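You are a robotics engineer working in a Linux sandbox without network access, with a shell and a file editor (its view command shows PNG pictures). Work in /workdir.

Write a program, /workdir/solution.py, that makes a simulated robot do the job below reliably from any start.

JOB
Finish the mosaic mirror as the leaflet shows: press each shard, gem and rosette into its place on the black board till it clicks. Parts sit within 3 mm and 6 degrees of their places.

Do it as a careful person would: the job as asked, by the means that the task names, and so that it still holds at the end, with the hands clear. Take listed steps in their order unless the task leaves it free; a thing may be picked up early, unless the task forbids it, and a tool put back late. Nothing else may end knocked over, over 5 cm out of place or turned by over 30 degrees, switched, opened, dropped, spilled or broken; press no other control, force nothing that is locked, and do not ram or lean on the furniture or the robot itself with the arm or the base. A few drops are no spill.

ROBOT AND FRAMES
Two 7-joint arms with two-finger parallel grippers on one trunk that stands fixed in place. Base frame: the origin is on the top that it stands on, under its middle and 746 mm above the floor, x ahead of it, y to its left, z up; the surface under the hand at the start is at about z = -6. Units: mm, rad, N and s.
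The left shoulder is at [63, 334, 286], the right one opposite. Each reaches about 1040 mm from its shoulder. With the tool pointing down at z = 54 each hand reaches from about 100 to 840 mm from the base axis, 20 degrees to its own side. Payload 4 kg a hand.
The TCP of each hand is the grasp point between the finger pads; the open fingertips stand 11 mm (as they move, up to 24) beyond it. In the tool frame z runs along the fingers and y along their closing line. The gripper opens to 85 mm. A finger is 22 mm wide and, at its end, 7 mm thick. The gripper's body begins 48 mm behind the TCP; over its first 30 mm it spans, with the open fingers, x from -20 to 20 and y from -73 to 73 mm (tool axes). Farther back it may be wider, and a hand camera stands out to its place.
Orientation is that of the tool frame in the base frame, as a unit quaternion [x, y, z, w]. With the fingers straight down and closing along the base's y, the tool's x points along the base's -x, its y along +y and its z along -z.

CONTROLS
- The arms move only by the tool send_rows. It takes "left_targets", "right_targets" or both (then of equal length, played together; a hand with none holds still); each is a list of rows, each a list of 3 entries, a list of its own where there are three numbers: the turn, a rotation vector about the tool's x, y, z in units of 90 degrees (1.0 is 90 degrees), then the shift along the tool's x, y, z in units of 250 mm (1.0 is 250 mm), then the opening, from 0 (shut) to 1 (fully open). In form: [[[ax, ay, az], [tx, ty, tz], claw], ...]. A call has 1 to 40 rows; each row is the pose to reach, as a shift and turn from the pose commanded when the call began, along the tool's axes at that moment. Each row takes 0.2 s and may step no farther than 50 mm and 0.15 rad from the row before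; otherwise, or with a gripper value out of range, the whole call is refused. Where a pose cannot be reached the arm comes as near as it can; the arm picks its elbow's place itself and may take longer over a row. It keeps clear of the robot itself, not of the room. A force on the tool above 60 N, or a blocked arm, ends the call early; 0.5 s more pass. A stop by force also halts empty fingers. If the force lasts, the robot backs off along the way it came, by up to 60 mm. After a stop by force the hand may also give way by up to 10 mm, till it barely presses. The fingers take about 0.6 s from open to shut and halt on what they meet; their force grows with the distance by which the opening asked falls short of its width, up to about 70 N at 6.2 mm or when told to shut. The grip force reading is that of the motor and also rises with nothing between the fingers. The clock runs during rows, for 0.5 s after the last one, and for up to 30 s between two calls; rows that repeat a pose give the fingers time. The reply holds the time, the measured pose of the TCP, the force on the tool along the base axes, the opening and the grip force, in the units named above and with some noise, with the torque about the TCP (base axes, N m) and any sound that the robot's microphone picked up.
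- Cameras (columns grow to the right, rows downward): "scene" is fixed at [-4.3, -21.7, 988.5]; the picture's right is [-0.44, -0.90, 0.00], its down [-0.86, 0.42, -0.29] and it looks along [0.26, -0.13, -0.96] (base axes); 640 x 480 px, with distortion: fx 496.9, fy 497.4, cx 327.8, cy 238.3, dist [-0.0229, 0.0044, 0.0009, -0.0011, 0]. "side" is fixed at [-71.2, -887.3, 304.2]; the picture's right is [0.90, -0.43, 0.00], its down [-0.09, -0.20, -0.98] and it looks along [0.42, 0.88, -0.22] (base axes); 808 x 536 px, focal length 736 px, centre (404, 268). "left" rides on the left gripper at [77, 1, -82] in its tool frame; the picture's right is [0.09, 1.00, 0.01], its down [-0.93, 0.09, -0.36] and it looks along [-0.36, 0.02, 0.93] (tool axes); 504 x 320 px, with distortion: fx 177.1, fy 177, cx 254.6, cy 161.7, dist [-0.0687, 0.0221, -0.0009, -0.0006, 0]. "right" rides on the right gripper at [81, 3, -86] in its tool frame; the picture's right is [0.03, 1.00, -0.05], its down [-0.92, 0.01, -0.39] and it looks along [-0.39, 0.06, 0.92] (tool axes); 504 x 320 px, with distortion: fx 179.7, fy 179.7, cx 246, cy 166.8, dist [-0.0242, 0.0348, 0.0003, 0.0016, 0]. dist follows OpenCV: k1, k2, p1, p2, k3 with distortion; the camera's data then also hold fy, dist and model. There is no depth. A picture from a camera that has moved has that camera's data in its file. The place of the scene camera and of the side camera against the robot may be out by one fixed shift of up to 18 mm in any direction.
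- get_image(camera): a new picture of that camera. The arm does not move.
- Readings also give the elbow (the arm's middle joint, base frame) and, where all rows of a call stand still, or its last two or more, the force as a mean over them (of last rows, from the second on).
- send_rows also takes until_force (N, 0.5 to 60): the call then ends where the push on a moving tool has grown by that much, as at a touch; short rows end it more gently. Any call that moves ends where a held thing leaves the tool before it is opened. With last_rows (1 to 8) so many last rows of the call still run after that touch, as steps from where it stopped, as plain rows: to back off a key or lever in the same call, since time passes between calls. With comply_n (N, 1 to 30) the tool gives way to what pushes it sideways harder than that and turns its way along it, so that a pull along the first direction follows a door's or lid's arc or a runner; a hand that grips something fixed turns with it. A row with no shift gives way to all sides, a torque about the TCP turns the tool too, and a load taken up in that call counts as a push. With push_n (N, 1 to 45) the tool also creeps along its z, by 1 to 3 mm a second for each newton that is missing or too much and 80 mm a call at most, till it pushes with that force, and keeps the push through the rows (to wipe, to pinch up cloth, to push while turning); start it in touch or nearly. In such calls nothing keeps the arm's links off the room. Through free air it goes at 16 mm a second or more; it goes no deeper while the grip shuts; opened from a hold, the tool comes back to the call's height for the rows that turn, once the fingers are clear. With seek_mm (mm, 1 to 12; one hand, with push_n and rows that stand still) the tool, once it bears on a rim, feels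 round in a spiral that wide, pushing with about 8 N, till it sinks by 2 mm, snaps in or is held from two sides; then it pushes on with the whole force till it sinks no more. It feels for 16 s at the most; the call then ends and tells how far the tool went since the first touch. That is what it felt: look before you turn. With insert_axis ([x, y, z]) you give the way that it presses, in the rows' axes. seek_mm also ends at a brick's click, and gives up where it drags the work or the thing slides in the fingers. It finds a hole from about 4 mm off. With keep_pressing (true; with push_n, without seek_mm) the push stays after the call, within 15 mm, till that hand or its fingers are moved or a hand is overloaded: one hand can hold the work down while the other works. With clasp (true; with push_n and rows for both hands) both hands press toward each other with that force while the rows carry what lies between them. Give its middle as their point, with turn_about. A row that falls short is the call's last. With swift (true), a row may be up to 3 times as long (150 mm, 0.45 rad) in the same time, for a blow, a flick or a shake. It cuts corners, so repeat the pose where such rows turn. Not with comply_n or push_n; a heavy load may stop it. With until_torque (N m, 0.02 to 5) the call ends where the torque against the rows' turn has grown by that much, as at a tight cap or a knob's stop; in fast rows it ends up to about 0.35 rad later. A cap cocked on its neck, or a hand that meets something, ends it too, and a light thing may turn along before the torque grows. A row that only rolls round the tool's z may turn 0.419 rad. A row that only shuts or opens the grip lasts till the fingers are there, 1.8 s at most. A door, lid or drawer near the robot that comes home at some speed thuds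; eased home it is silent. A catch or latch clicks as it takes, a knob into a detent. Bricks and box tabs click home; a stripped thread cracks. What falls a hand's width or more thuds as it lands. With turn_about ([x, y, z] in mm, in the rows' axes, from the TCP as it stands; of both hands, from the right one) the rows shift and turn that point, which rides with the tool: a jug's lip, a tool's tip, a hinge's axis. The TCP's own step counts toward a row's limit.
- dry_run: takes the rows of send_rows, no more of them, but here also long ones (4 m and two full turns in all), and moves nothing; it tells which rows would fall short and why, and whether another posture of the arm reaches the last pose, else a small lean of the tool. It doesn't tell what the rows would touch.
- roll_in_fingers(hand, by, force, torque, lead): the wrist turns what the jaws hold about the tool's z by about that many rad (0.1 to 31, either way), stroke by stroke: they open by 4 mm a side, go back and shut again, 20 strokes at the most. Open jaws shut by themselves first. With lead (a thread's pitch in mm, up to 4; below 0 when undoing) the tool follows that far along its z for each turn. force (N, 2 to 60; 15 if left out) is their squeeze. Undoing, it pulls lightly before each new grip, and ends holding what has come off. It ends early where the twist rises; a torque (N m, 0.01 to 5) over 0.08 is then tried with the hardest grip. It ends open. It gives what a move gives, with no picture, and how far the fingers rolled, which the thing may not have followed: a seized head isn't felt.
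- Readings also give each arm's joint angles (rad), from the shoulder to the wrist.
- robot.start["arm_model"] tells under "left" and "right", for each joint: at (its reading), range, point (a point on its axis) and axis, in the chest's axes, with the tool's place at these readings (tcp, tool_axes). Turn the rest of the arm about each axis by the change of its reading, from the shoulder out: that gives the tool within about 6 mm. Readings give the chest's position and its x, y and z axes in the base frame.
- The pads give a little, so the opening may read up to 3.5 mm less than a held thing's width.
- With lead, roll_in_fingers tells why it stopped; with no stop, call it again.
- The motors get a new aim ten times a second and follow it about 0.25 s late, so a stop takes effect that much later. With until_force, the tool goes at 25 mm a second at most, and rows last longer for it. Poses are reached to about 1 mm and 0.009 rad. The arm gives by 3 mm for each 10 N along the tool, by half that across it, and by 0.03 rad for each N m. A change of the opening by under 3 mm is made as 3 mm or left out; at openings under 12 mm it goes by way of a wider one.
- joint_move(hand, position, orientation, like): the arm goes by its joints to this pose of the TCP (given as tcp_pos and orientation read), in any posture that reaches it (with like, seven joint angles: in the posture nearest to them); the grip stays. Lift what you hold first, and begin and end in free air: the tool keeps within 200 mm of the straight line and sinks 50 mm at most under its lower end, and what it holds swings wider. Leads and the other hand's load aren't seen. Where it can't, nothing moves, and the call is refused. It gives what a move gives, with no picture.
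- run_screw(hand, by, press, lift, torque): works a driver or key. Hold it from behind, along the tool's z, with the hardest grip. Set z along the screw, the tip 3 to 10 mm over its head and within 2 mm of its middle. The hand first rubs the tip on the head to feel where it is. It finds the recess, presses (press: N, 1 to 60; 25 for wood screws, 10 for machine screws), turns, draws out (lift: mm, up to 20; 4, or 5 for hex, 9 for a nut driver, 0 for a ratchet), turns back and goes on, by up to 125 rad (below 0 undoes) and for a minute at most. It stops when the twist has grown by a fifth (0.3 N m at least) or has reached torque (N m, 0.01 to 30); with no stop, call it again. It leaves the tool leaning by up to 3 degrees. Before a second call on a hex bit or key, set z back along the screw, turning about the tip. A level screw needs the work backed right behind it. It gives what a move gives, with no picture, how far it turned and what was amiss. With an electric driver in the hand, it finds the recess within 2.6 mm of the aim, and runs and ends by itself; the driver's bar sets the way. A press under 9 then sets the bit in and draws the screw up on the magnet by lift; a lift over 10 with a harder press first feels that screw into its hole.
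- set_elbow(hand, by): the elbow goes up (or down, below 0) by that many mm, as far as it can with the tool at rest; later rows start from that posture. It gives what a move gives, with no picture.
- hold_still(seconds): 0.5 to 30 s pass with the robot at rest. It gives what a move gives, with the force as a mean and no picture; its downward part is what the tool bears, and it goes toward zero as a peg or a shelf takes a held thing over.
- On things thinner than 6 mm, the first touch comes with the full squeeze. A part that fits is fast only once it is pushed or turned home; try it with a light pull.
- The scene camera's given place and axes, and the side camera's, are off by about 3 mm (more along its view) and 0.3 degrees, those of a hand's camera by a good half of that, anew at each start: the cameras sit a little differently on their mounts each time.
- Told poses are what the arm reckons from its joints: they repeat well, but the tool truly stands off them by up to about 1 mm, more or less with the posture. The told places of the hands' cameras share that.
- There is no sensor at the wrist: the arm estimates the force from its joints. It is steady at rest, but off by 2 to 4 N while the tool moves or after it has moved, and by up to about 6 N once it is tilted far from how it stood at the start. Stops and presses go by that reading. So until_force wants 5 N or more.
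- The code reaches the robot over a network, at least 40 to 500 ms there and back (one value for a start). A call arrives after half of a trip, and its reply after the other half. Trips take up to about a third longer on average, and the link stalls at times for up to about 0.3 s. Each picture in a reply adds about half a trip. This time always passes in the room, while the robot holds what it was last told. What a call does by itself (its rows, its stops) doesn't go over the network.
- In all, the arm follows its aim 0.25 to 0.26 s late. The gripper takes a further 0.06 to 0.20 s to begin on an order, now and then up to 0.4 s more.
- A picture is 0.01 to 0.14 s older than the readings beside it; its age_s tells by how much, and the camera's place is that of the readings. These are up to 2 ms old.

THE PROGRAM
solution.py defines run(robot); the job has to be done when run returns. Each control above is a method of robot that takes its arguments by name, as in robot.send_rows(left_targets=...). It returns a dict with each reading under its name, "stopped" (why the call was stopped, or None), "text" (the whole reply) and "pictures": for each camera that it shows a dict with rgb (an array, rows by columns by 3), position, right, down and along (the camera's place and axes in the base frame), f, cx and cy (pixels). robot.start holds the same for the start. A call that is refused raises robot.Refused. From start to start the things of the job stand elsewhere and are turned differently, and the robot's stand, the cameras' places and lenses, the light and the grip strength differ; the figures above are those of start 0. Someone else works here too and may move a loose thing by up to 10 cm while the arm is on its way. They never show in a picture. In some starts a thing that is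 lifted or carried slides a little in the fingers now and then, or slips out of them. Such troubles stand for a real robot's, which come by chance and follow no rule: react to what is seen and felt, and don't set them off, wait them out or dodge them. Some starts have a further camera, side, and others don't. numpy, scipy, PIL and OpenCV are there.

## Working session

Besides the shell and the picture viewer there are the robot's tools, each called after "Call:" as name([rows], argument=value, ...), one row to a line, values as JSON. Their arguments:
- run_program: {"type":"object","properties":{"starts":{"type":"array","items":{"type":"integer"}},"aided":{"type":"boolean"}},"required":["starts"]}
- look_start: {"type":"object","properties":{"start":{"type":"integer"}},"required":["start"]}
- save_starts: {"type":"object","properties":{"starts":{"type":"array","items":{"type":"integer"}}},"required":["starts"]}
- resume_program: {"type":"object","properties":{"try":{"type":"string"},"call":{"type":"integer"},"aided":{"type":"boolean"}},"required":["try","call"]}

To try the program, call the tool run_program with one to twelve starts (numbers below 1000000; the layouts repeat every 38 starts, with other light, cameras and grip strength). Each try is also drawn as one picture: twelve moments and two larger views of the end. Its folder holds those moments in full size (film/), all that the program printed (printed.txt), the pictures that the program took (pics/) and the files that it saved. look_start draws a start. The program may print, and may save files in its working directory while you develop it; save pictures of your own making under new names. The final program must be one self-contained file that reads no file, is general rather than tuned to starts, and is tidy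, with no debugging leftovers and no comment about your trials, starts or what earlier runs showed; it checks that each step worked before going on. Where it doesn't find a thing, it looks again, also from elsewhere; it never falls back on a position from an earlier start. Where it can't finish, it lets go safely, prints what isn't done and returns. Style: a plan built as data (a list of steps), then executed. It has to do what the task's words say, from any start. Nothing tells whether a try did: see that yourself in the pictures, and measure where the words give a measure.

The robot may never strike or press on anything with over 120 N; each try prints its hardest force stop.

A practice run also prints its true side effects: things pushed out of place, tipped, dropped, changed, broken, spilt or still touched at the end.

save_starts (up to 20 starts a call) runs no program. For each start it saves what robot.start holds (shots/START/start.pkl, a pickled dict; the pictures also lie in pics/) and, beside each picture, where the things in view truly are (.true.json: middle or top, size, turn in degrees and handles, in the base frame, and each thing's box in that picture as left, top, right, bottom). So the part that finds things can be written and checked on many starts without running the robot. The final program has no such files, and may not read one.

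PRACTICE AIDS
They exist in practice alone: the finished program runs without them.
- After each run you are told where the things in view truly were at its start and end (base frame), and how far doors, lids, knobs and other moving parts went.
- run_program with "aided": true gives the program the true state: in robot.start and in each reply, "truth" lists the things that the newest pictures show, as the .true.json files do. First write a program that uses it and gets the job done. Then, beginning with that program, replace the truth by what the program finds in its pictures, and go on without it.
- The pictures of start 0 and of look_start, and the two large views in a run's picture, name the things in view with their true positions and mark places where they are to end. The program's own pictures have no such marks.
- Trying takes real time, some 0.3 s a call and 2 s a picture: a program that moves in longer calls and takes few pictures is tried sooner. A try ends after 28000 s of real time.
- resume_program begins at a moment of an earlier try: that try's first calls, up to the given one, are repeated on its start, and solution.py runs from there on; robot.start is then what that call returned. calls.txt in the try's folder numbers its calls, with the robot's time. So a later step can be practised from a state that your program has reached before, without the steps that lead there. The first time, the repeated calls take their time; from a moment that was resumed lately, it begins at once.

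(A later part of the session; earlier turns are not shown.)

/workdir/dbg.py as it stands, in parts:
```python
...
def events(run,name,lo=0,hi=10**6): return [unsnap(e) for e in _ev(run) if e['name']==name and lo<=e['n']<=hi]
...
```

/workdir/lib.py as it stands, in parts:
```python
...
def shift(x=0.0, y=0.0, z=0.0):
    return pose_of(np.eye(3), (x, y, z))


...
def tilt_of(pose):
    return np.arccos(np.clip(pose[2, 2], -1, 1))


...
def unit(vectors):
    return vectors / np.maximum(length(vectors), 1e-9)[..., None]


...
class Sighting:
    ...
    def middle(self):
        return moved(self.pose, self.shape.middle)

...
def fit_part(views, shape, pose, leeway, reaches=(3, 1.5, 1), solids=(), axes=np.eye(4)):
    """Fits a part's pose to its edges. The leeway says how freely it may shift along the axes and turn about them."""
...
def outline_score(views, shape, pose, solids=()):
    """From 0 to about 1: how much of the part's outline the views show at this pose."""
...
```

View /workdir/v/o.png

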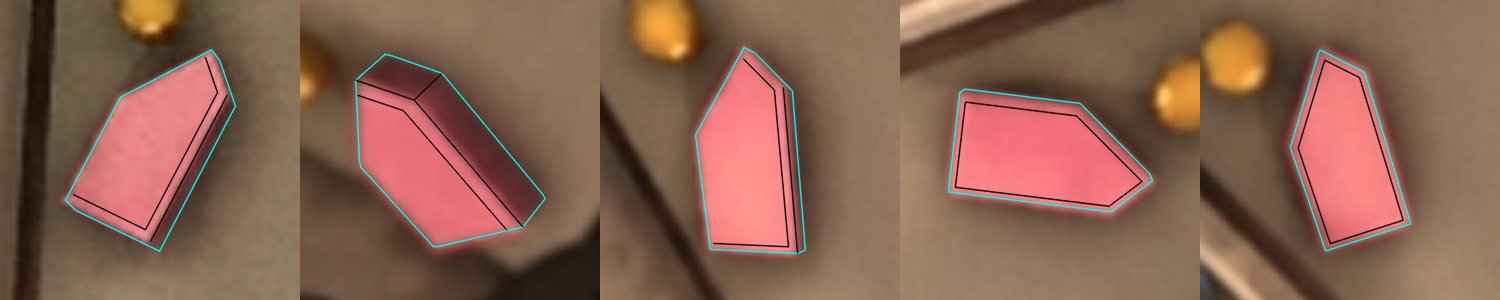

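```bash
cd /workdir && cat > t20.py <<'E'
from dbg import *
import sys
np.set_printoptions(precision=1)
for r in sys.argv[1:]:
  for e in events('start'+r,'inspect'):
    if not e['result']: continue
    b,views,p=e['after']
    if tilt_of(p.pose)>.02 and e['n']!=154: continue
    if e['n']==154: p=e['args'][2]
    best=None
    d=unit((p.middle-views[-1].eye))
    for k in (-3,-1.5,0,1.5,3):
      for j in (-2,0,2):
        f=fit_part(views,p.shape,shift(*d*k+j*unit(d*[1,1,0]))@p.pose,(20,20,1,1e-4,1e-4,.5 if not p.shape.pin else .01),(1.5,1,1))
        if best is None or f.score>best.score: best=f
    g=fit_part(views,p.shape,p.pose,(20,20,1,1e-4,1e-4,.5 if not p.shape.pin else .01),(2.5,1.5,1))
    print(r,e['n'],p.shape.kind[:4],p.middle[:2].round(),'%.2f'%outline_score(views,p.shape,p.pose),'free %.2f'%g.score,g.middle-p.middle,'multi %.2f'%best.score,best.middle-p.middle)
E
python t20.py 38 43 > o1.txt & python t20.py 45 52 > o2.txt; wait; cat o1.txt o2.txt
```

```text
38 71 teal [ 256. -444.] 0.88 free 0.88 [0.2 0.  0.4] multi 0.89 [0.2 0.  0.4]
38 95 pink [ 326. -435.] 0.92 free 0.93 [0.1 0.5 1.1] multi 0.94 [0.  0.4 0.8]
38 119 yell [92. 71.] 0.57 free 0.57 [ 0.3 -0.1  0.7] multi 0.59 [ 0.5 -0.1  1.1]
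38 146 blue [319. 120.] 0.78 free 0.80 [0.1 0.5 0.9] multi 0.81 [0.1 0.5 0.9]
38 200 gree [280. 212.] 0.65 free 0.65 [ 0.  -0.   0.2] multi 0.81 [0. 3. 1.]
38 226 purp [ 405. -348.] 0.88 free 0.89 [ 0.4 -0.3  0.7] multi 0.89 [ 0.5 -0.3  1. ]
38 252 oran [ 203. -355.] 0.79 free 0.78 [-0.  0. -0.] multi 0.79 [-0.4  0.5 -1. ]
38 278 gem [374. 172.] 0.88 free 0.92 [0.3 0.5 1.1] multi 0.92 [0.4 0.6 1.4]
38 305 gem [ 306. -315.] 0.84 free 0.85 [-0.2 -0.3  0.7] multi 0.85 [-0.3 -0.4  1. ]
38 329 rose [372. 107.] 0.92 free 0.91 [-0. -0. -0.] multi 0.92 [ 0. -0.  0.]
38 353 rose [ 404. -293.] 0.83 free 0.84 [0.  0.  0.1] multi 0.86 [0.7 0.  1.7]
38 378 rose [355. 248.] 0.91 free 0.92 [ 0.   0.2 -0.4] multi 0.93 [ 0.1  0.7 -1.3]
38 403 rose [ 433. -431.] 0.87 free 0.88 [0.  0.2 0.3] multi 0.88 [0.1 0.9 1.1]
43 72 teal [ 206. -341.] 0.82 free 0.82 [ 0.2 -0.4  0.8] multi 0.83 [-0.   0.  -0.1]
43 95 pink [359. 315.] 0.71 free 0.77 [-0.   0.5 -1.4] multi 0.79 [-0.3  1.  -2.4]
43 110 pink [359. 294.] 0.85 free 0.85 [ 0.3 -0.3  1.1] multi 0.86 [ 0.3 -0.3  1.1]
43 154 pink [395. 326.] 0.84 free 0.86 [ 0.5 -0.9  1.1] multi 0.86 [ 0.4 -1.   1.4]
43 192 pink [396. 328.] 0.65 free 0.72 [-0.   0.9 -1.9] multi 0.84 [-0.7 -3.5  0.9]
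43 208 pink [394. 286.] 0.85 free 0.86 [ 0.5 -0.6  1.5] multi 0.87 [ 0.3 -0.4  1. ]
43 231 yell [243. 309.] 0.87 free 0.87 [-0.6  0.1  1.2] multi 0.87 [-0.5  0.1  1. ]
43 254 blue [ 332. -209.] 0.78 free 0.78 [ 0.1 -0.7  1.2] multi 0.89 [-0.3 -5.5  2.3]
43 298 blue [ 257. -220.] 0.79 free 0.81 [-0.3 -0.5  1. ] multi 0.81 [-0.3 -0.5  1. ]
43 382 red [234. 427.] 0.87 free 0.87 [0.1 0.1 0.3] multi 0.87 [0.1 0.1 0.2]
43 408 gree [ 304. -358.] 0.88 free 0.88 [ 0.2 -0.1  0.8] multi 0.89 [ 0.4 -0.2  1.4]
43 423 gree [ 332. -329.] 0.82 free 0.82 [ 0.  -0.   0.1] multi 0.83 [-0.2  0.1 -0.4]
43 446 purp [361. 179.] 0.85 free 0.84 [ 0.2 -0.5  1. ] multi 0.84 [ 0.  -0.1  0.2]
43 471 oran [ 162. -231.] 0.79 free 0.81 [0.3 0.6 1. ] multi 0.82 [0.2 0.5 0.8]
43 494 gem [425. 210.] 0.85 free 0.88 [0.8 0.1 1.4] multi 0.89 [0.9 0.1 1.7]
43 521 gem [ 410. -315.] 0.81 free 0.85 [ 0.5 -0.3  1.4] multi 0.86 [ 0.7 -0.4  1.9]
43 548 rose [439. 168.] 0.85 free 0.85 [ 0. -0.  0.] multi 0.86 [ 1.  -0.1  1.8]
43 571 rose [ 403. -223.] 0.85 free 0.85 [-0.1  0.1 -0.1] multi 0.86 [-0.1  0.1 -0.1]
43 593 rose [452. 323.] 0.87 free 0.88 [ 0.   0.2 -0.4] multi 0.88 [-0.   0.2 -0.3]
43 617 rose [ 389. -376.] 0.87 free 0.88 [-0.1  0.1  0.3] multi 0.89 [-0.2  0.5  1.1]
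45 71 teal [ 330. -409.] 0.87 free 0.87 [ 0.1 -0.3  0.5] multi 0.87 [-0.   0.1 -0.1]
45 97 pink [328. 232.] 0.75 free 0.81 [ 1.8 -1.1  1.8] multi 0.82 [ 1.5 -1.1  1.4]
45 123 yell [265. 103.] 0.81 free 0.82 [0.4 0.3 0.8] multi 0.83 [0.7 0.4 1.3]
45 145 blue [ 435. -295.] 0.81 free 0.83 [-0.2 -0.7  1.3] multi 0.83 [-0.2 -1.   1.7]
45 192 gree [ 429. -409.] 0.80 free 0.80 [ 0.2 -0.1  0.4] multi 0.81 [ 0.5 -0.4  0.9]
45 217 purp [337. 161.] 0.78 free 0.78 [0.  0.4 0.7] multi 0.78 [0.  0.1 0.2]
45 240 oran [ 268. -358.] 0.80 free 0.82 [-0.   0.  -0.5] multi 0.82 [-0.  -0.1 -0.5]
45 284 oran [ 251. -361.] 0.89 free 0.89 [ 0.3 -0.2  0.9] multi 0.91 [ 0.2 -0.2  0.7]
45 347 gem [352. 236.] 0.82 free 0.84 [-0.1  0.3  0.5] multi 0.85 [-0.3  0.7  1.3]
45 371 gem [ 556. -315.] 0.72 free 0.72 [-0.5 -0.2 -0.5] multi 0.76 [-1.5 -0.7 -2.6]
45 384 gem [ 570. -302.] 0.82 free 0.85 [-0.   0.5  0.9] multi 0.86 [-0.   1.   1.8]
45 440 gem [ 354. -202.] 0.53 free 0.52 [-0.1 -0.2 -0.4] multi 0.63 [ 1.5 -2.7  0.5]
45 449 gem [ 355. -204.] 0.76 free 0.78 [0.4 0.1 0.6] multi 0.80 [1.  0.5 1.6]
45 465 rose [430. 149.] 0.89 free 0.88 [-0.   0.  -0.1] multi 0.90 [ 1.  -0.1  1.7]
45 489 rose [ 484. -259.] 0.89 free 0.89 [-0.  0. -0.] multi 0.90 [ 0.7 -0.2  1.7]
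45 515 rose [386. 281.] 0.92 free 0.92 [-0.  0. -0.] multi 0.93 [ 0.1 -0.5  0.9]
45 542 rose [ 519. -393.] 0.89 free 0.89 [-0.1  0.3  0.5] multi 0.92 [-0.4  1.   2. ]
52 126 teal [ 300. -313.] 0.83 free 0.84 [-0.3 -0.4  1. ] multi 0.84 [-0.3 -0.4  0.9]
52 151 pink [ 391. -293.] 0.98 free 0.99 [ 0.1 -0.3  0.7] multi 0.99 [ 0.1 -0.3  0.7]
52 164 pink [ 378. -280.] 0.84 free 0.86 [0.5 0.3 1.3] multi 0.86 [0.4 0.3 1. ]
52 187 yell [269. 237.] 0.88 free 0.90 [0.1 0.2 0.9] multi 0.91 [0.1 0.4 1.4]
52 210 blue [ 497. -231.] 0.83 free 0.85 [-0.3  0.5  1.1] multi 0.85 [-0.2  0.4  1.1]
52 253 red [ 313. -217.] 0.77 free 0.78 [ 0.   0.2 -0.3] multi 0.81 [-0.5 -2.5  1.8]
52 276 gree [278. 361.] 0.75 free 0.75 [0.  0.  0.1] multi 0.76 [-0.1 -0.  -0.2]
52 299 purp [350. 277.] 0.89 free 0.88 [ 0.6 -0.1  1.1] multi 0.89 [ 0.4 -0.1  0.7]
52 321 oran [ 204. -236.] 0.86 free 0.89 [-0.5 -0.7  1.4] multi 0.91 [-0.4 -0.3  1. ]
52 343 gem [435. 354.] 0.85 free 0.89 [0.6 0.3 1.3] multi 0.91 [0.9 0.5 2. ]
52 369 gem [ 355. -165.] 0.90 free 0.93 [ 0.4 -0.3  1.1] multi 0.94 [ 0.6 -0.4  1.5]
52 394 rose [426. 257.] 0.88 free 0.88 [0.1 0.  0.1] multi 0.88 [0.1 0.  0.2]
52 419 rose [ 476. -140.] 0.84 free 0.84 [0.1 0.  0.2] multi 0.86 [0.5 0.1 1. ]
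52 444 rose [408. 403.] 0.88 free 0.88 [ 0.  -0.   0.1] multi 0.88 [ 0.1 -0.4  0.9]
52 469 rose [ 494. -287.] 0.80 free 0.82 [-0.1  0.3  0.6] multi 0.86 [-0.2  1.   2.1]
```

```bash
cd /workdir && ls && wc -l src/* && cat src/a_kit.py src/b_view.py
```

```text
ba.py
benches.pkl
brief.py
build.sh
cam.py
dbg.py
exp.py
exp2.py
fix.pkl
geo.py
geo2.py
geo3.py
hooks.py
insp.py
leaf.py
lib.py
mkev.py
o1.txt
o2.txt
pics
rep.py
replay.py
runs
segs.pkl
shots
show.py
solution.py
src
start0
t1.py
t10.py
t11.py
t12.py
t13.py
t14.py
t15.py
t16.py
t17.py
t18.py
t19.py
t2.py
t20.py
t3.py
t4.py
t5.py
t6.py
t7.py
t8.py
t9.py
tail_dbg.py
tr.py
undefined.py
v
v3.pkl
  269 src/a_kit.py
  166 src/b_view.py
  188 src/c_parts.py
  140 src/d_board.py
  210 src/e_room.py
  268 src/f_arm.py
  184 src/g_plan.py
  329 src/h_job.py
 1754 total
"""Finishes the mosaic mirror: finds the board and the parts, then presses each part home in the leaflet's order.

Lengths are in mm and angles in rad. A pose is a 4 x 4 matrix. A solid is a convex body, given by its planes:
rows [nx, ny, nz, d] with n . x + d <= 0 inside.
"""
import heapq
import itertools
import re
from contextlib import suppress
from dataclasses import dataclass, field, replace

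import cv2
import numpy as np
from scipy.optimize import linear_sum_assignment, linprog
from scipy.spatial.transform import Rotation

# ---------------------------------------------------------------- the kit, at its nominal size

# The board's frame lies on its face, in the middle of the mirror, with y toward the hanger.
SHARDS = {
    "yellow": [(-21.8, 55.9), (21.6, 55.9), (43.3, 86.7), (38.1, 91.9), (-38.1, 91.9), (-46.6, 83.3)],
    "blue": [(24.7, 54.4), (54.1, 24.9), (78.7, 51.2), (45.7, 84.2)],
    "red": [(55.9, 21.9), (55.9, -21.7), (84.6, -45.3), (91.9, -38.1), (91.9, 38.1), (81.1, 48.9)],
    "green": [(54.3, -24.8), (24.0, -55.1), (19.9, -91.9), (38.1, -91.9), (82.2, -47.7)],
    "purple": [(20.5, -55.9), (-21.1, -55.9), (-28.4, -91.9), (16.5, -91.9)],
    "orange": [(-24.3, -54.8), (-55.0, -24.1), (-91.9, -23.8), (-91.9, -38.1), (-38.1, -91.9), (-31.8, -91.9)],
    "teal": [(-55.9, -20.7), (-55.9, 20.5), (-91.9, 15.7), (-91.9, -20.4)],
    "pink": [(-55.1, 24.0), (-24.8, 54.2), (-49.0, 80.9), (-91.9, 38.1), (-91.9, 19.1)],
}
GEM = [(-11.6, -17), (11.6, -17), (25.2, -8.7), (25.2, 8.7), (11.6, 17), (-11.6, 17), (-25.2, 8.7), (-25.2, -8.7)]
ROSETTE_PROFILE = [(12.2, 0.0), (12.7, 1.0), (12.7, 10.0), (11.0, 12.8), (6.5, 14.5)]
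PETALS, PIN_RADIUS, PIN_LENGTH = 12, 4.0, 8.4
PART_HEIGHT, BEVEL, CHAMFER = 16.0, 2.7, 1.2
BOARD_SIZE = (306.0, 208.0, 14.0)
TRAY_SIZE = (292.0, 233.3, 12.4)
MIRROR_APOTHEM, MIRROR_HEIGHT = 55.2, 4.9
RING_APOTHEM, RIM_HEIGHT, RIM_GAP = 93.6, 3.5, 1.7
GEM_X, HOLE_X, HOLE_Y, HOLE_RADIUS = 126.0, 126.0, 77.0, 4.4
HUES = {"red": 0, "orange": 26, "yellow": 56, "green": 112, "teal": 180, "blue": 232, "purple": 270,
        "pink": 340, "rosette": 44}


# ---------------------------------------------------------------- geometry

def pose_of(rotation, position):
    pose = np.eye(4)
    pose[:3, :3], pose[:3, 3] = rotation, position
    return pose


def shift(x=0.0, y=0.0, z=0.0):
    return pose_of(np.eye(3), (x, y, z))


def turn(x=0.0, y=0.0, z=0.0):
    """The pose that turns by this rotation vector."""
    return pose_of(cv2.Rodrigues(np.array([x, y, z], float))[0], 0.0)


def twist(motion):
    """The pose for a shift and a rotation vector."""
    return shift(*motion[:3]) @ turn(*motion[3:])


def untwist(pose):
    return np.concatenate([pose[:3, 3], Rotation.from_matrix(pose[:3, :3]).as_rotvec()])


def inverse(pose):
    return pose_of(pose[:3, :3].T, -pose[:3, :3].T @ pose[:3, 3])


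def moved(pose, points):
    return np.asarray(points, float) @ pose[:3, :3].T + pose[:3, 3]


def yaw_of(pose):
    return np.arctan2(pose[1, 0], pose[0, 0])


def tilt_of(pose):
    return np.arccos(np.clip(pose[2, 2], -1, 1))


def level_axes(pose):
    """The frame that has this pose's y axis, and whose z axis points up as far as it can."""
    x = unit(np.cross(pose[:3, 1], (0, 0, 1)))
    return pose_of(np.column_stack([x, pose[:3, 1], np.cross(x, pose[:3, 1])]), pose[:3, 3])


def wrapped(angle):
    return (angle + np.pi) % (2 * np.pi) - np.pi


def length(vectors):
    return np.sqrt(np.sum(np.square(vectors), axis=-1))


def unit(vectors):
    return vectors / np.maximum(length(vectors), 1e-9)[..., None]


def heading(angles):
    return np.stack([np.cos(angles), np.sin(angles)], -1)


def at_height(points, z):
    points = np.asarray(points, float)
    return np.concatenate([points, np.full(points.shape[:-1] + (1,), z)], -1)


def polygon(apothem, corners):
    return heading((np.arange(corners) + 0.5) * 2 * np.pi / corners) * apothem / np.cos(np.pi / corners)


def rectangle(size_x, size_y):
    return np.array([(-1, -1), (1, -1), (1, 1), (-1, 1)]) * (size_x / 2, size_y / 2)


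def side_normals(outline):
    """The outward normals of a counter-clockwise outline."""
    return unit(np.roll(outline, -1, 0) - outline)[:, ::-1] * (1, -1)


def grown(outline, by):
    after = side_normals(outline)
    before = np.roll(after, 1, 0)
    return outline + by * (before + after) / (1 + np.sum(before * after, 1))[:, None]


def sides(outline):
    return list(zip(outline, np.roll(outline, -1, 0)))


def along_lines(lines, spacing, margin=0.0):
    """Points spread along line segments, and the segments' directions there."""
    points, directions = [], []
    for a, b in lines:
        span = length(b - a)
        count = max(1, int(round((span - 2 * margin) / spacing)))
        steps = margin + (np.arange(count) + 0.5) / count * (span - 2 * margin)
        points.append(a + steps[:, None] * (b - a) / span)
        directions.append(np.tile((b - a) / span, (count, 1)))
    return np.concatenate(points), np.concatenate(directions)


def prism(outline, low, high):
    normals = side_normals(outline)
    walls = np.column_stack([normals, np.zeros(len(normals)), -np.sum(normals * outline, 1)])
    return np.vstack([walls, (0, 0, -1, low), (0, 0, 1, -high)])


def box(low, high):
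    return np.vstack([np.column_stack([-np.eye(3), low]), np.column_stack([np.eye(3), np.negative(high)])])


def placed(solid, pose):
    return solid @ inverse(pose)


def gap_to(solid, points):
    """About how far points are from a solid; negative inside."""
    return np.max(points @ solid[:, :3].T + solid[:, 3], axis=-1)


def gap_to_any(solids, points, most=25.0):
    """How far each point is from the nearest of the solids, up to some distance."""
    flat = points.reshape(-1, 3).T
    gaps = np.full(flat.shape[1], most)
    low, high = flat.min(1), flat.max(1)
    for solid in solids:
        if np.max(np.minimum(solid[:, :3] * low, solid[:, :3] * high).sum(1) + solid[:, 3]) < most:
            near = np.flatnonzero(solid[-1, :3] @ flat + solid[-1, 3] < most)
            gaps[near] = np.minimum(gaps[near], np.max(solid[:, :3] @ flat[:, near] + solid[:, 3:], axis=0))
    return gaps.reshape(points.shape[:-1])


def hidden_by(solids, eye, points, margin):
    """Which points have one of the solids, grown by the margin, between them and the eye."""
    hidden = np.zeros(points.shape[:-1], bool)
    for solid in solids:
        start = solid[:, :3] @ eye + solid[:, 3] - margin
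        rate = (points - eye) @ solid[:, :3].T
        rate[rate == 0] = 1e-9
        crossing = -start / rate
        hidden |= np.where(rate < 0, crossing, 0).max(-1) < np.where(rate > 0, crossing, 1).min(-1)
    return hidden


class Shape:
    """A kind of part. Its frame lies on its underside; the fingers close along y."""

    def __init__(self, kind, scale):
        self.kind, self.scale = kind, scale
        if kind == "rosette":
            rings = [(polygon(radius, 32), z) for radius, z in ROSETTE_PROFILE]
            seats = [shift(x, y) for y in (HOLE_Y, -HOLE_Y) for x in (-HOLE_X, HOLE_X)]
            folds = PETALS
        else:
            if kind == "gem":
                outline, folds = np.array(GEM), 2
                seats = [shift(x) @ turn(z=np.pi / 2) for x in (-GEM_X, GEM_X)]
            else:
                cell, folds = np.array(SHARDS[kind]), 1
                inner = cell[1] - cell[0]
                angle = round(np.arctan2(inner[1], inner[0]) / (np.pi / 4)) * np.pi / 4
                seats = [shift(*cell[:2].mean(0)) @ turn(z=angle) @ shift(y=18.0)]
                outline = moved(inverse(seats[0]), at_height(cell, 0))[:, :2]
            rings = [(grown(outline, -CHAMFER), 0.0), (outline, CHAMFER), (outline, PART_HEIGHT - BEVEL),
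                     (grown(outline, -BEVEL), PART_HEIGHT)]
        self.seats = [pose_of(seat[:3, :3], seat[:3, 3] * scale) for seat in seats]
        self.symmetries = [turn(z=2 * np.pi * k / folds) for k in range(folds)]
        self.rings = np.array([at_height(ring, z) for ring, z in rings]) * scale
        self.vertices = self.rings.reshape(-1, 3)
        self.outline = self.rings[1, :, :2]
        self.width = np.ptp(self.outline[:, 1])
        self.wall, self.height = self.rings[2, 0, 2], self.rings[-1, 0, 2]
        moments = cv2.moments(self.outline.astype(np.float32))
        self.middle = np.array([moments["m10"] / moments["m00"], moments["m01"] / moments["m00"], self.height / 2])
        self.radius = length(self.outline).max()
        self.solid = prism(self.outline, 0, self.height)
        self.pin = PIN_LENGTH * scale if kind == "rosette" else 0.0
        more = (at_height(polygon(PIN_RADIUS * scale, 8), -self.pin) if self.pin
                else along_lines(sides(self.rings[0]) + sides(self.rings[-1]), 3.0)[0])
        self.skin = np.vstack([self.vertices, more])

    def alike(self, pose, other, distance, angle):
        """Whether two poses of this part are the same, within a distance and an angle."""
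        off = inverse(pose) @ other
        likeness = max(np.trace((off @ symmetry)[:3, :3]) for symmetry in self.symmetries)
        return length(off[:3, 3]) < distance and likeness > 1 + 2 * np.cos(angle)

    def creases(self, eye):
        """The edges between two faces that both look at the eye, which is given in the part's frame."""
        if self.pin:
            return []
        foot, shoulder, top = self.rings[1:]
        outward = at_height(side_normals(self.outline), 0)
        wall = np.sum(outward * unit(eye - shoulder), 1) > 0.2
        bevel = np.sum(unit(outward + (0, 0, 1)) * unit(eye - shoulder), 1) > 0.5
        upward = unit(eye - self.middle)[2]
        lines = []
        for i in range(len(foot)):
            j = (i + 1) % len(foot)
            options = [(wall[i] and wall[j], foot[j], shoulder[j]), (wall[i] and bevel[i], shoulder[i], shoulder[j]),
                       (bevel[i] and upward > 0.2, top[i], top[j]), (wall[i] and upward < -0.2, foot[i], foot[j])]
            lines += [(a, b) for seen, a, b in options if seen]
        return lines


# ---------------------------------------------------------------- the hand's shape

FULL_OPENING = 85.0


def tip_depth(opening):
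    """How far the fingertips stand beyond the TCP: they swing on links."""
    return np.sqrt(57.15 ** 2 - (opening / 2 - 5.1) ** 2) - 32.6


def gripper_boxes(opening):
    """Four boxes for the fingertips, four for the links and two for the palm: (low, high) in the tool's frame."""
    half, tip = opening / 2, tip_depth(opening)
    one_side = [((-11, half, tip - 38), (11, half + 7.5, tip)),
                ((-8, half + 7, tip - 40), (8, half + 14, tip - 12)),
                ((-14, half, tip - 52), (14, half + 28, tip - 38)),
                ((-20, 0.7 * half, -78), (20, half + 33, tip - 50))]
    fingers = [((x0, a, z0), (x1, b, z1)) for (x0, y0, z0), (x1, y1, z1) in one_side for a, b in ((y0, y1), (-y1, -y0))]
    return fingers + [((-20, -67, -110), (20, 67, -48)), ((-38, -43, -150), (38, 43, -70))]


# ---------------------------------------------------------------- pictures

@dataclass(eq=False)
class Camera:
    """What is learnt about a camera: the twist from its told pose to its true one, and how it shows grey."""
    leeway: tuple
    mount: np.ndarray = field(default_factory=lambda: np.zeros(6))
    grey: np.ndarray = field(default_factory=lambda: np.ones(3))


class View:
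    """A picture with its camera's data. The blockers are solids that may stand in front of what is looked for."""

    def __init__(self, picture, camera, blockers=()):
        self.rgb = np.asarray(picture["rgb"], np.float32)
        u, _, v = np.linalg.svd(np.array([picture["right"], picture["down"], picture["along"]], float).T)
        self.told = pose_of(u @ v, picture["position"])
        self.camera, self.blockers = camera, list(blockers)
        self.focal = np.array([picture["f"], picture.get("fy", picture["f"])], float)
        self.centre = np.array([picture["cx"], picture["cy"]], float) - 0.5
        self.dist = np.array(picture.get("dist", np.zeros(5)), float)
        self.size = np.array(self.rgb.shape[1::-1])
        self.widest = 1.2 * length(self.size / 2 / self.focal)

    @property
    def pose(self):
        return self.told @ twist(self.camera.mount)

    @property
    def eye(self):
        return self.pose[:3, 3]

    def project(self, points):
        local = moved(inverse(self.pose), points)
        flat = local[..., :2] / np.maximum(local[..., 2:], 1.0)
        x, y = flat[..., 0], flat[..., 1]
        r2 = np.minimum(x * x + y * y, self.widest ** 2)
        k1, k2, p1, p2, k3 = self.dist
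        gain = 1 + r2 * (k1 + r2 * (k2 + r2 * k3)) + np.clip(2 * (p1 * y + p2 * x), -0.1, 0.1)
        return np.stack([x * gain + p2 * r2, y * gain + p1 * r2], -1) * self.focal + self.centre

    def on_level(self, pixels, z):
        """Where the pixels' rays meet the height z."""
        flat = (np.asarray(pixels, float).reshape(-1, 1, 2) - self.centre) / self.focal
        rays = at_height(cv2.undistortPoints(flat, np.eye(3), self.dist)[:, 0], 1) @ self.pose[:3, :3].T
        return self.eye + rays * (z - self.eye[2]) / np.minimum(rays[:, 2:], -1e-3)

    def gradients(self, points):
        """How the points' pixels move with them: [point, world axis, picture axis]."""
        return (self.project(points[:, None] + 0.1 * np.eye(3)) - self.project(points)[:, None]) / 0.1

    def pixels_per_mm(self, point):
        return self.focal[0] / max(moved(inverse(self.pose), point)[2], 0.5 * length(point - self.eye))

    def sees(self, points, solids=(), margin=1.0, border=3):
        pixels = self.project(points)
        inside = np.all((pixels > border) & (pixels < self.size - 1 - border), -1)
        inside[inside] = ~hidden_by(self.blockers + list(solids), self.eye, points[inside], margin)
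        return inside

    def colours(self, pixels):
        """The colours at a two-dimensional array of pixels."""
        return cv2.remap(self.rgb, pixels.astype(np.float32), None, cv2.INTER_LINEAR, borderMode=cv2.BORDER_REPLICATE)

    def profiles(self, points, directions, offsets):
        """The colours across lines, and the gradients that turn a shift in mm into pixels across them."""
        gradients = self.gradients(points)
        tangents = unit(np.einsum("nw,nwp->np", directions, gradients))
        normals = tangents[:, ::-1] * (1, -1)
        pixels = self.project(points)[:, None] + offsets[:, None] * normals[:, None]
        colours = np.mean([self.colours(pixels + k * tangents[:, None]) for k in (-1, 0, 1)], 0)
        return colours, np.einsum("np,nwp->nw", normals, gradients)


@dataclass
class Marks:
    """Sightings of points of a model: each says that gradient . (the point in the world) = value, in pixels."""
    points: np.ndarray = field(default_factory=lambda: np.zeros((0, 3)))
    gradients: np.ndarray = field(default_factory=lambda: np.zeros((0, 3)))
    values: np.ndarray = field(default_factory=lambda: np.zeros(0))
    weights: np.ndarray = field(default_factory=lambda: np.zeros(0))

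    @staticmethod
    def joined(many):
        many = [Marks(), *many]
        return Marks(*[np.concatenate([getattr(marks, name) for marks in many]) for name in vars(many[0])])

    def misses(self, pose):
        return np.sum(self.gradients * moved(pose, self.points), 1) - self.values

    def slopes(self, pose, frame):
        """How the misses grow as the model moves by a twist in this frame."""
        gradients = self.gradients @ frame[:3, :3]
        return np.hstack([gradients, np.cross(moved(inverse(frame) @ pose, self.points), gradients)])


def chroma(rgb):
    """Colours without their brightness, as points of a plane in which the angle is the hue."""
    share = (rgb + 4) / np.sum(rgb + 4, -1, keepdims=True)
    return share @ np.array([[1, 0], [-0.5, 0.866], [-0.5, -0.866]], np.float32)


def contrast(step, mean):
    """How strong a change of colour is against the colour around it. Shadows count for less than hues."""
    mean = mean + 8
    bright = np.sum(step * unit(mean), -1)
    hue = np.maximum(np.sum(step * step, -1) - bright ** 2, 0)
    return np.sqrt(0.1 * bright ** 2 + hue) / length(mean)


def peak_offsets(strength, offsets, reach):
    """For each row, the place and the height of the best peak near the middle."""
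    inner = strength[:, 1:-1]
    is_peak = (inner >= strength[:, :-2]) & (inner > strength[:, 2:])
    rating = is_peak * inner * np.exp(-0.5 * (offsets[1:-1] / reach) ** 2)
    rows, best = np.arange(len(inner)), rating.argmax(1)
    before, peak, after = (strength[rows, best + k] for k in range(3))
    fine = np.clip(0.5 * (after - before) / np.maximum(2 * peak - before - after, 1e-6), -1, 1)
    return offsets[best + 1] + fine * (offsets[1] - offsets[0]), peak * is_peak[rows, best]


class Plan2D:
    """A level grid over the table, onto which pictures are laid. Rows run along x, columns along y."""

    def __init__(self, low, high, cell, frame=np.eye(4)):
        self.cell, self.frame = cell, frame
        self.points = np.stack(np.meshgrid(*[np.arange(a, b, cell) for a, b in zip(low, high)], indexing="ij"), -1)

    def picture(self, view, z):
        """The view's colours at this height, and where it has any."""
        points = moved(self.frame, at_height(self.points, z))
        seen = view.sees(points[::3, ::3], margin=4.0, border=6).repeat(3, 0).repeat(3, 1)
        return view.colours(view.project(points)), seen[:len(points), :points.shape[1]]

    def sums(self, values, offsets):
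        """For each cell, the mean of the values at these offsets from it."""
        steps = np.round(offsets / self.cell).astype(int)
        pad = np.abs(steps).max()
        padded, (rows, columns) = np.pad(values, pad), values.shape
        total = np.zeros_like(values)
        for i, j in steps + pad:
            total += padded[i:i + rows, j:j + columns]
        return total / len(steps)

    def best_place(self, views, lines, measure, heights, yaws, low, high):
        """The score and the pose, between low and high, at which the views show these lines best.

        The lines run along the axes. The measure rates a laid picture for lines across one axis.
        """
        points, directions = along_lines(np.array(lines, float), 8.0)
        across = [points[np.abs(directions[:, axis]) < 0.5] for axis in (0, 1)]
        allowed = np.all((self.points >= low) & (self.points <= high), -1)
        options = []
        for z in heights:
            pictures = [self.picture(view, z) for view in views]
            count = sum(seen for _, seen in pictures) + np.float32(0.3)
            maps = [sum(measure(colours, seen, axis) * seen for colours, seen in pictures if seen.any()) / count
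                    for axis in (0, 1)]
            for yaw in yaws:
                total = allowed * sum(self.sums(values, some @ turn(z=-yaw)[:2, :2]) * len(some) / len(points)
                                      for values, some in zip(maps, across) if len(some))
                options.append((total.max(), *self.points.reshape(-1, 2)[total.argmax()], z, yaw))
        score, x, y, z, yaw = max(options)
        return score, self.frame @ shift(x, y, z) @ turn(z=yaw)
```

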